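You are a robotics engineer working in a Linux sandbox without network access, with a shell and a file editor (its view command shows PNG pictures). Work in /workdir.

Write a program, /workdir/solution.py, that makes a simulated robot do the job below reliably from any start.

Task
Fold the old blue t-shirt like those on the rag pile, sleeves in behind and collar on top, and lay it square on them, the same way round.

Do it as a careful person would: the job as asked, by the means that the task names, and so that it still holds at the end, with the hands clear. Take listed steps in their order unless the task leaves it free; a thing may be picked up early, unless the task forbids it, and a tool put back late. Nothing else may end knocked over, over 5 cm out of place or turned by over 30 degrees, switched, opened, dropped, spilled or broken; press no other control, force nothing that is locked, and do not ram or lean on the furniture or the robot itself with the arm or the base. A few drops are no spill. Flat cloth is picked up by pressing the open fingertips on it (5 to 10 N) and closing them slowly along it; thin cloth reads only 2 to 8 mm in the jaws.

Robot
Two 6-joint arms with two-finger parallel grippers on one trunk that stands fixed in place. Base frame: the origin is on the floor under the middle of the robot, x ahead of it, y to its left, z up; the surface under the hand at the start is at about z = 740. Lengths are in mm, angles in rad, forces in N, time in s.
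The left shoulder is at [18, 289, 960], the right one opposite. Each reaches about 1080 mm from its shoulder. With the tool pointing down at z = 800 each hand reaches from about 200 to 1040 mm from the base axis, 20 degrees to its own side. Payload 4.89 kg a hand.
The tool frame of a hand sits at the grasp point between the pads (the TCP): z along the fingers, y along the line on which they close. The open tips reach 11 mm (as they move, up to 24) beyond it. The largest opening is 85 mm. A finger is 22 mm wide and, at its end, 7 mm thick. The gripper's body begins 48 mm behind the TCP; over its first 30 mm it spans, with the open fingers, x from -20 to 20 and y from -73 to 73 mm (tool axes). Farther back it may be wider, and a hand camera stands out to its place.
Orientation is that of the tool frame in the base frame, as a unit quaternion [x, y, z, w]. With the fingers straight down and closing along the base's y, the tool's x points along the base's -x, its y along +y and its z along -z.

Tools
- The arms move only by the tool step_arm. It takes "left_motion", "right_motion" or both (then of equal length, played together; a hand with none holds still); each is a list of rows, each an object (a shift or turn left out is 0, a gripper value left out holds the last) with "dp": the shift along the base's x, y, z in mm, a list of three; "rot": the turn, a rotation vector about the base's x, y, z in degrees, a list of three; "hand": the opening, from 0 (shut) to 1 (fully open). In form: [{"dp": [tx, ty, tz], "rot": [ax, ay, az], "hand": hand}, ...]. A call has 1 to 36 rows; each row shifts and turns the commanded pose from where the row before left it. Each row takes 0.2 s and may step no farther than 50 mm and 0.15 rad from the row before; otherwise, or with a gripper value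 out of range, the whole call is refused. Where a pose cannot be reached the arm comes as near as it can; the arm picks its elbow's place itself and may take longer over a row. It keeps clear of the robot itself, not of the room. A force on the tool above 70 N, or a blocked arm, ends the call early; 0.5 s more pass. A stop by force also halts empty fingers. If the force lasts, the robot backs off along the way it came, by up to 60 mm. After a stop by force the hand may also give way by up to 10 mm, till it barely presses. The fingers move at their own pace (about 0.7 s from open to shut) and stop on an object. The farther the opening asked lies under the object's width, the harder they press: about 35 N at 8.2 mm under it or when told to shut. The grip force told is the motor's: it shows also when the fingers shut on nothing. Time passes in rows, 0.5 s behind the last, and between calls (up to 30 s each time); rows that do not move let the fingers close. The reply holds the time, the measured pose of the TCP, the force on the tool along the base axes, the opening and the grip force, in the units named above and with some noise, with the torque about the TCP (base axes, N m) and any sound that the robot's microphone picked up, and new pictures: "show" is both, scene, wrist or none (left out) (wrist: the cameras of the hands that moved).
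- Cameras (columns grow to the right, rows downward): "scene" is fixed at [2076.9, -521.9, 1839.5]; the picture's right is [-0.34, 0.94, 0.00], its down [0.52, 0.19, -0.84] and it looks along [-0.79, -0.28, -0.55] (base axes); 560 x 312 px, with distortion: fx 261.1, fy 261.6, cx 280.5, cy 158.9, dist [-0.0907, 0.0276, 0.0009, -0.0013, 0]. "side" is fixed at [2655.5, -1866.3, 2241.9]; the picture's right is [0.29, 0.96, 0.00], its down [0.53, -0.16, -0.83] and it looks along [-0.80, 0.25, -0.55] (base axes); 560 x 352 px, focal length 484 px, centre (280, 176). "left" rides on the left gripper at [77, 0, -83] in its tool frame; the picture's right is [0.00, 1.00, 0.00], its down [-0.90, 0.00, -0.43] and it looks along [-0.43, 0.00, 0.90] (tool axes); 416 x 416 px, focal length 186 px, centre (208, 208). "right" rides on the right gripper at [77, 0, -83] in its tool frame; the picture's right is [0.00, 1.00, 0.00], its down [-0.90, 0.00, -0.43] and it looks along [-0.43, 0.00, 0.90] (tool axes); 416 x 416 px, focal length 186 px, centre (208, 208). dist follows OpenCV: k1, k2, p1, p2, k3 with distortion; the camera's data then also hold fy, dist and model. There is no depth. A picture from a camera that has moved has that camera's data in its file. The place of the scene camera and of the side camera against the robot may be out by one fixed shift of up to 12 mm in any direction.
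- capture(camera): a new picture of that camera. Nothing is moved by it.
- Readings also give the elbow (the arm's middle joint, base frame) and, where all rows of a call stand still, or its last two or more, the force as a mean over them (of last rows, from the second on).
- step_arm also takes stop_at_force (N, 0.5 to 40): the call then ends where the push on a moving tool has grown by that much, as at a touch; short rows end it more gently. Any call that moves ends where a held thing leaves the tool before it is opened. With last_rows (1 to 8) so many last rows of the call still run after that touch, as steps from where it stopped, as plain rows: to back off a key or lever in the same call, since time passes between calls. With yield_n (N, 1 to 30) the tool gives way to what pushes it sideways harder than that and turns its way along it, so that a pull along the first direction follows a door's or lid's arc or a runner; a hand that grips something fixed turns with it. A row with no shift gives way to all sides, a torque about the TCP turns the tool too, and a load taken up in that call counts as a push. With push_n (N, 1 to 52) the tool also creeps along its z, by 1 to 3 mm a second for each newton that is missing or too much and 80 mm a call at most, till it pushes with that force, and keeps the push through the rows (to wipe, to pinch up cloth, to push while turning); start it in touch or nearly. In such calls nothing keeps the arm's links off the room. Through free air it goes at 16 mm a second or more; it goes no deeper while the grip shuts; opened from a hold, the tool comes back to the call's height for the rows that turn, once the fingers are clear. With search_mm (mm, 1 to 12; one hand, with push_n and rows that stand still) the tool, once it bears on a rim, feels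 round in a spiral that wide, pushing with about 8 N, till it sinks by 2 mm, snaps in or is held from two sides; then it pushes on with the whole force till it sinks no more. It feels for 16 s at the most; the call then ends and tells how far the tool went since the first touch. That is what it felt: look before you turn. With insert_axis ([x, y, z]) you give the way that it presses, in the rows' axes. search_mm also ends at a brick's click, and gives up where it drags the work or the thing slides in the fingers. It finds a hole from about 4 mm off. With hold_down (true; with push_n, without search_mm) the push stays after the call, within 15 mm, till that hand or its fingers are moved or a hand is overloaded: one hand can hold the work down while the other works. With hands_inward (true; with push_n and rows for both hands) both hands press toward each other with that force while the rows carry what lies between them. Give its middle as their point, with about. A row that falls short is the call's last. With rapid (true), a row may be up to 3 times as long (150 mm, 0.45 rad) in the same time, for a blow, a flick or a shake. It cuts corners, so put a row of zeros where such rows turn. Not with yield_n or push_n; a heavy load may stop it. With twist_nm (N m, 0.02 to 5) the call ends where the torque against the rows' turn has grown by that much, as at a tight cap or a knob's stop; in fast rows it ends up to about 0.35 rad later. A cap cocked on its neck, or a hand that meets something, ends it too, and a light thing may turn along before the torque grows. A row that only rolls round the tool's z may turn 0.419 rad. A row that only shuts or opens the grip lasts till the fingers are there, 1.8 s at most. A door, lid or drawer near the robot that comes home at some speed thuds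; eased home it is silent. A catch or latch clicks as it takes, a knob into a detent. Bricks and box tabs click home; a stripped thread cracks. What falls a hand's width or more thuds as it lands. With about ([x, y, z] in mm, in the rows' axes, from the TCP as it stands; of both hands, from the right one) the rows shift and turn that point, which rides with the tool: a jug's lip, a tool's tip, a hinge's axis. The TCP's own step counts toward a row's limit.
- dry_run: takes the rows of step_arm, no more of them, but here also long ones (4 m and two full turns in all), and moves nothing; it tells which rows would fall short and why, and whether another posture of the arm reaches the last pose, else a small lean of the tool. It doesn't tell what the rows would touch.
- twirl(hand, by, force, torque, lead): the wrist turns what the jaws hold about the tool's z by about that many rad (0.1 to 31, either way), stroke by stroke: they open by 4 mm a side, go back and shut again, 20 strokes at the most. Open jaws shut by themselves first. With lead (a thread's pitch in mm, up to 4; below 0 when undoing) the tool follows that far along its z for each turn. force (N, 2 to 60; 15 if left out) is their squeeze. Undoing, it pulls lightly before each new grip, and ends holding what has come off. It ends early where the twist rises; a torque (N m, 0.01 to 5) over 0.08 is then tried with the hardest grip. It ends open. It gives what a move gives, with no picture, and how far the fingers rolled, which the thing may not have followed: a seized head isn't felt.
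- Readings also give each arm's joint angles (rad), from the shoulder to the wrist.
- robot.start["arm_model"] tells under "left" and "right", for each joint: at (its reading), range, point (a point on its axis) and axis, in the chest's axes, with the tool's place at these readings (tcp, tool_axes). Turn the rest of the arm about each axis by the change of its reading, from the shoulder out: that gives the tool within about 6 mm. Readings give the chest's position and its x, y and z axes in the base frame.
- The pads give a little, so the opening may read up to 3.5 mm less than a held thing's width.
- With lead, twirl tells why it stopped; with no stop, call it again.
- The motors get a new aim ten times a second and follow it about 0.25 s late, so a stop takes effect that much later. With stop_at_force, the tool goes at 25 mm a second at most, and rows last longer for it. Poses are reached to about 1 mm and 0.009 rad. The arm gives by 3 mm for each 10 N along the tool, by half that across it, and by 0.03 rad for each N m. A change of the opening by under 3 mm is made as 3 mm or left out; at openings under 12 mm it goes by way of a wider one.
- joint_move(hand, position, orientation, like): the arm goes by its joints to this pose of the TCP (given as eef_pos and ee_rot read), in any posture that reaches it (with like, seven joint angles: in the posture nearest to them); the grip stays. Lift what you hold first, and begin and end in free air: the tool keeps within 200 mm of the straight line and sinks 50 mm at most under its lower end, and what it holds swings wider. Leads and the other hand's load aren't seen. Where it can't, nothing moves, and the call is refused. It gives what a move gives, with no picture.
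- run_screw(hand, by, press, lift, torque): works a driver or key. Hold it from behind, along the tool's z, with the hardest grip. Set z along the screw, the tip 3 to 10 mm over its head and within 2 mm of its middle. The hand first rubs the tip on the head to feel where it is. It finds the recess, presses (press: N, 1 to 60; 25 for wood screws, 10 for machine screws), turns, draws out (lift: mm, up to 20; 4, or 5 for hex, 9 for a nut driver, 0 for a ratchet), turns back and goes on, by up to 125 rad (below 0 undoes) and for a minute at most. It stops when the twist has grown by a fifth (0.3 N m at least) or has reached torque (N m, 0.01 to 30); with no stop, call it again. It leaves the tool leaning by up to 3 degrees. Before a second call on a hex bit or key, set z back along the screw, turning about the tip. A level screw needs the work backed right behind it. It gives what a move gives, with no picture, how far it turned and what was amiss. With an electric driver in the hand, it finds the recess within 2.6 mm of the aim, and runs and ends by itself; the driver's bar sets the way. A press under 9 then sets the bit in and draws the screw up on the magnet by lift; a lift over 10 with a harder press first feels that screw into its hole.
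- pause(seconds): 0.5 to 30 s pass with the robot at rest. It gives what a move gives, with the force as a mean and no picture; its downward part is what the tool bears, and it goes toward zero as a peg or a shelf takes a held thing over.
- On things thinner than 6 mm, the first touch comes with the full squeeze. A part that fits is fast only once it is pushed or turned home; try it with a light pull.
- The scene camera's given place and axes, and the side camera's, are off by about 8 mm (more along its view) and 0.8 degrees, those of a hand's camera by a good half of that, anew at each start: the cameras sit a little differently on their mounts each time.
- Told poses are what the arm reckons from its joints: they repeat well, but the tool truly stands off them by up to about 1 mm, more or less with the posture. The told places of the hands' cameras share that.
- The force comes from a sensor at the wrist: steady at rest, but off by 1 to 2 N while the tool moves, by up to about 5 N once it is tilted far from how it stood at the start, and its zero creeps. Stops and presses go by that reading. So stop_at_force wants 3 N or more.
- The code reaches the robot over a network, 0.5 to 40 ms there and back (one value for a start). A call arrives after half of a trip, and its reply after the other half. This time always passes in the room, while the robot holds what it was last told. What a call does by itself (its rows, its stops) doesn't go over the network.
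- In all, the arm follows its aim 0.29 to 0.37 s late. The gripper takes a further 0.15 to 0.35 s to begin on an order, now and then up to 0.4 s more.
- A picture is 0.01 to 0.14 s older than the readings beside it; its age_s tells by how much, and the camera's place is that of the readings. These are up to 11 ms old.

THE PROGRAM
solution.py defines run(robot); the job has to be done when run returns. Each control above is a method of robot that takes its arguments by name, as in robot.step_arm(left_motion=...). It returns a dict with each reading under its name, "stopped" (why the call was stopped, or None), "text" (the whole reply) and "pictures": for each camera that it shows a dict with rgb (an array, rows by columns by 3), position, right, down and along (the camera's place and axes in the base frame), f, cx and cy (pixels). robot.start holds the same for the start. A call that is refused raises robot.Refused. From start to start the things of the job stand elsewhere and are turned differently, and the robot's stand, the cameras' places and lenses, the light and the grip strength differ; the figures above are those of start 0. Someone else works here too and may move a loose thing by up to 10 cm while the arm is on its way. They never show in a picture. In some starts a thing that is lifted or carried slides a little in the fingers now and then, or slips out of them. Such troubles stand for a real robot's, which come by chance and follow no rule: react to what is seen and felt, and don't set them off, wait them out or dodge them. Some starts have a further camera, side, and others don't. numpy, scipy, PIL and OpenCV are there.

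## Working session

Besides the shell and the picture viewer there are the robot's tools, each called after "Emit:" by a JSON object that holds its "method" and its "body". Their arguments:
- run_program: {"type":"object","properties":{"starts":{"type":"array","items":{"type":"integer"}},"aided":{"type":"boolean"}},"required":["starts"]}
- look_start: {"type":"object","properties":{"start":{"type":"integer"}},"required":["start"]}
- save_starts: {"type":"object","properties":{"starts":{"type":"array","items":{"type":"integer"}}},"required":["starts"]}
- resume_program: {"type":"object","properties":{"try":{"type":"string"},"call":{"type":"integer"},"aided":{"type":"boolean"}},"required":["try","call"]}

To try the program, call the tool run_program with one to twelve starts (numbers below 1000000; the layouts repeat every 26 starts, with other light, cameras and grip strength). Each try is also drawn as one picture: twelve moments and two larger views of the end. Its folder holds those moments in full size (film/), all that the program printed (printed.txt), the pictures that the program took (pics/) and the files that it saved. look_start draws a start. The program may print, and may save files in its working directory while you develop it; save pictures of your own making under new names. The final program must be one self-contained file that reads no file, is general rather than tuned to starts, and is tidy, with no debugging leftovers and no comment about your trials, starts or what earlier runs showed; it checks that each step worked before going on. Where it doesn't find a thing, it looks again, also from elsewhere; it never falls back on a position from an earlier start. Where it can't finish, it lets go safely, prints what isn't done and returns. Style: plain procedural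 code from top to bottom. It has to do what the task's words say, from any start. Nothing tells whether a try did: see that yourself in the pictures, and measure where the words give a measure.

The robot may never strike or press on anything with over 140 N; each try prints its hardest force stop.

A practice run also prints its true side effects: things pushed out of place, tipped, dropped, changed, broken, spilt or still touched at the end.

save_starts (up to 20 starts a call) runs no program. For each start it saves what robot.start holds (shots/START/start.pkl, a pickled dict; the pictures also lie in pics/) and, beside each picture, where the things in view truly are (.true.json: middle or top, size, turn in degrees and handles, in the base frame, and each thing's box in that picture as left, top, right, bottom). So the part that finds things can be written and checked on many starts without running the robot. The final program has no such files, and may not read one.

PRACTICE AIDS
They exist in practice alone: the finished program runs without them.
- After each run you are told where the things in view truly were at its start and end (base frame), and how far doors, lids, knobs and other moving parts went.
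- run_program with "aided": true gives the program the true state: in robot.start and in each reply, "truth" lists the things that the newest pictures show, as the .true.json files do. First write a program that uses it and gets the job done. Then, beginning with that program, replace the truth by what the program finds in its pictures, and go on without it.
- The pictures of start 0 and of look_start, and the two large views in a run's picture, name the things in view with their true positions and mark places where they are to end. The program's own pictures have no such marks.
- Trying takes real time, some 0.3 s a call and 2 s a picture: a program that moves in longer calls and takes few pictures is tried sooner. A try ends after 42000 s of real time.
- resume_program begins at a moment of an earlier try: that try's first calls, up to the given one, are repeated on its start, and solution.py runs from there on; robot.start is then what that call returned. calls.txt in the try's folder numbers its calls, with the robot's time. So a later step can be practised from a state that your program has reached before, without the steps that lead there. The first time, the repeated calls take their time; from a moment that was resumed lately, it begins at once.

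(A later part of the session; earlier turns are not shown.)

```bash
cd /workdir && python3 dev/t19.py 034; ls runs/034_start549 runs/034_start549/film; cat runs/034_start549/printed.txt | tail -20
```

```text
546 near 284 u -116.0 127.0 v -100.0 118.0 size [243. 218.] widths [211. 215. 211. 199. 197.] pile [-118. -105.] [118. 105.]
547 near 384 u -108.0 127.0 v -109.0 111.0 size [236. 220.] widths [211. 219. 220. 213. 201.] pile [-118. -106.] [119. 106.]
548 near 234 u -122.0 126.0 v -113.0 117.0 size [248. 230.] widths [227. 230. 218. 210. 205.] pile [-120. -107.] [120. 106.]
549 near 284 u -116.0 130.0 v -109.0 115.0 size [246. 224.] widths [212. 224. 212. 204. 199.] pile [-120. -106.] [120. 106.]
550 near 284 u -119.0 124.0 v -109.0 115.0 size [243. 224.] widths [212. 224. 219. 211. 203.] pile [-120. -106.] [120. 105.]
551 near 286 u -114.0 133.0 v -111.0 104.0 size [247. 215.] widths [210. 211. 208. 208. 198.] pile [-119. -106.] [119. 105.]
552 near 334 u -116.0 122.0 v -104.0 119.0 size [238. 223.] widths [219. 220. 214. 203. 200.] pile [-118. -106.] [118. 105.]
553 near 434 u -113.0 120.0 v -112.0 109.0 size [233. 222.] widths [211. 220. 219. 199. 194.] pile [-117. -106.] [117. 105.]
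554 near 334 u -116.0 122.0 v -110.0 113.0 size [238. 222.] widths [211. 222. 219. 205. 196.] pile [-118. -105.] [118. 105.]
556 near 284 u -119.0 116.0 v -101.0 114.0 size [236. 215.] widths [214. 212. 207. 200. 193.] pile [-119. -105.] [119. 105.]
559 near 282 u -119.0 128.0 v -99.0 116.0 size [247. 215.] widths [210. 213. 213. 208. 200.] pile [-118. -104.] [118. 104.]
562 near 284 u -129.0 126.0 v -106.0 114.0 size [254. 220.] widths [210. 215. 218. 216. 206.] pile [-119. -105.] [119. 104.]
runs/034_start549:
calls.txt
film
film.png
pics
printed.txt
solution.py

runs/034_start549/film:
00_0s.png
01_12s.png
02_30s.png
03_41s.png
04_53s.png
05_66s.png
06_86s.png
07_100s.png
08_114s.png
09_129s.png
10_157s.png
11_174s.png
The shirt lies folded on the pile, within 12 mm of its edges.
```

View /workdir/dev/m.png

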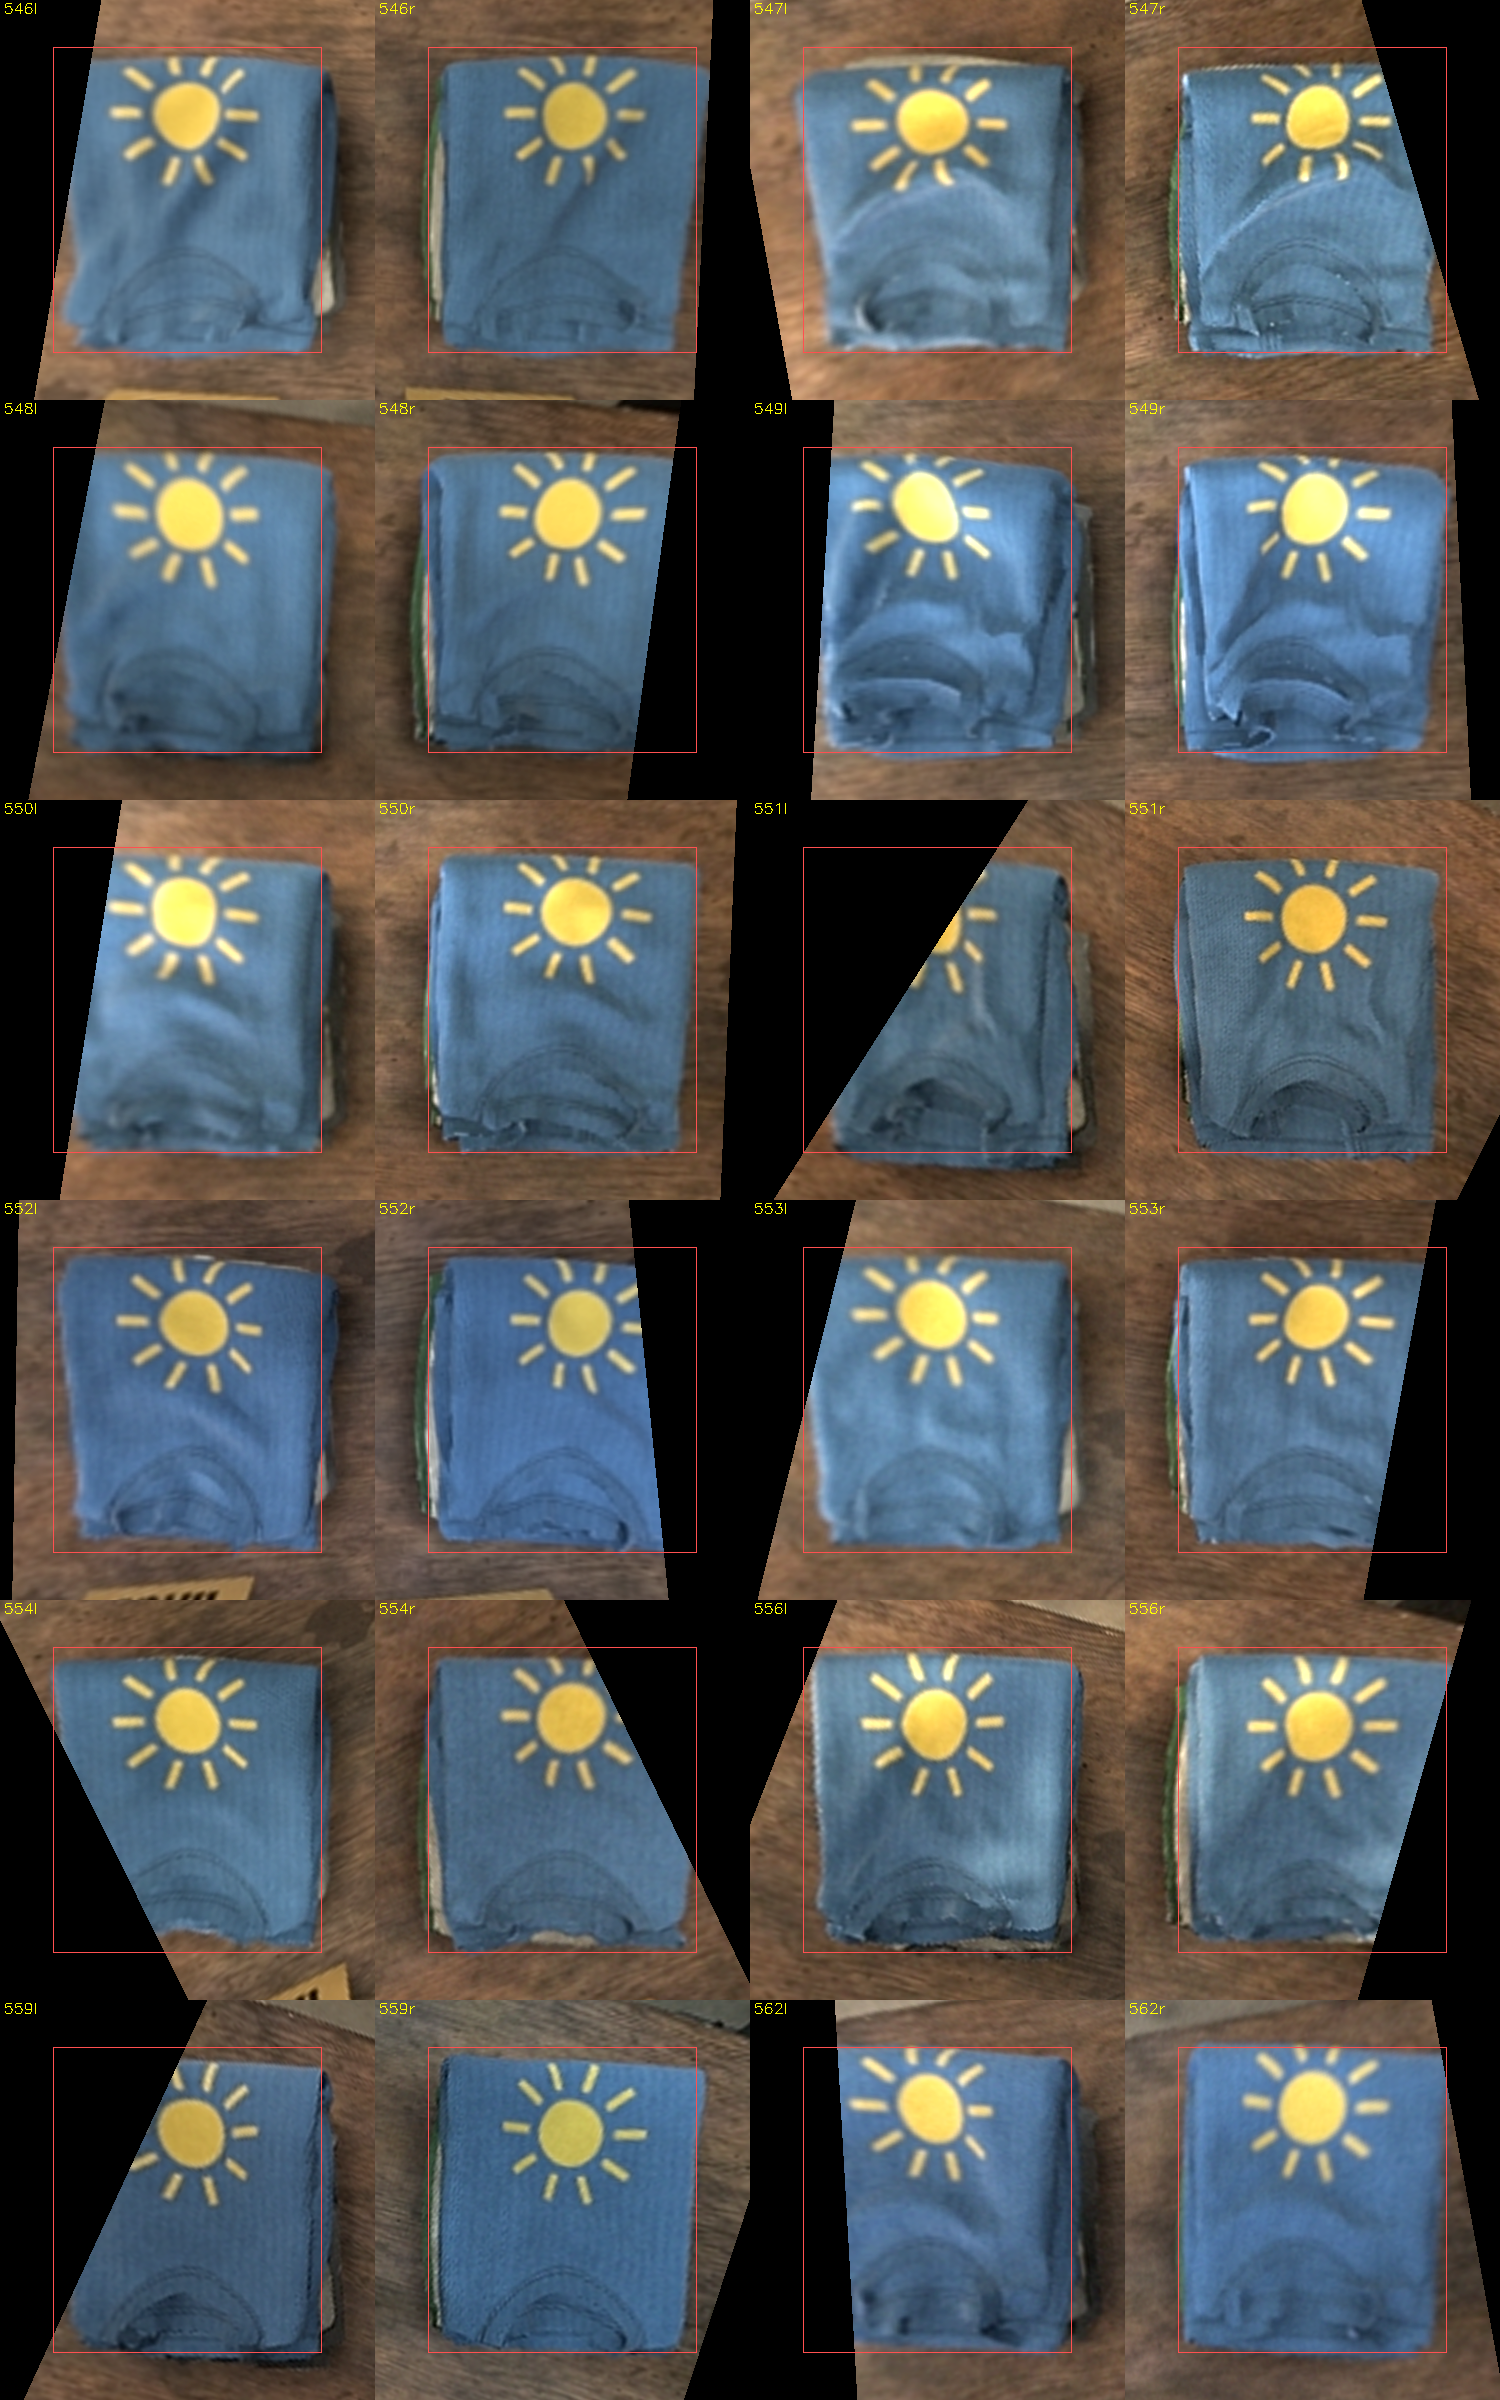

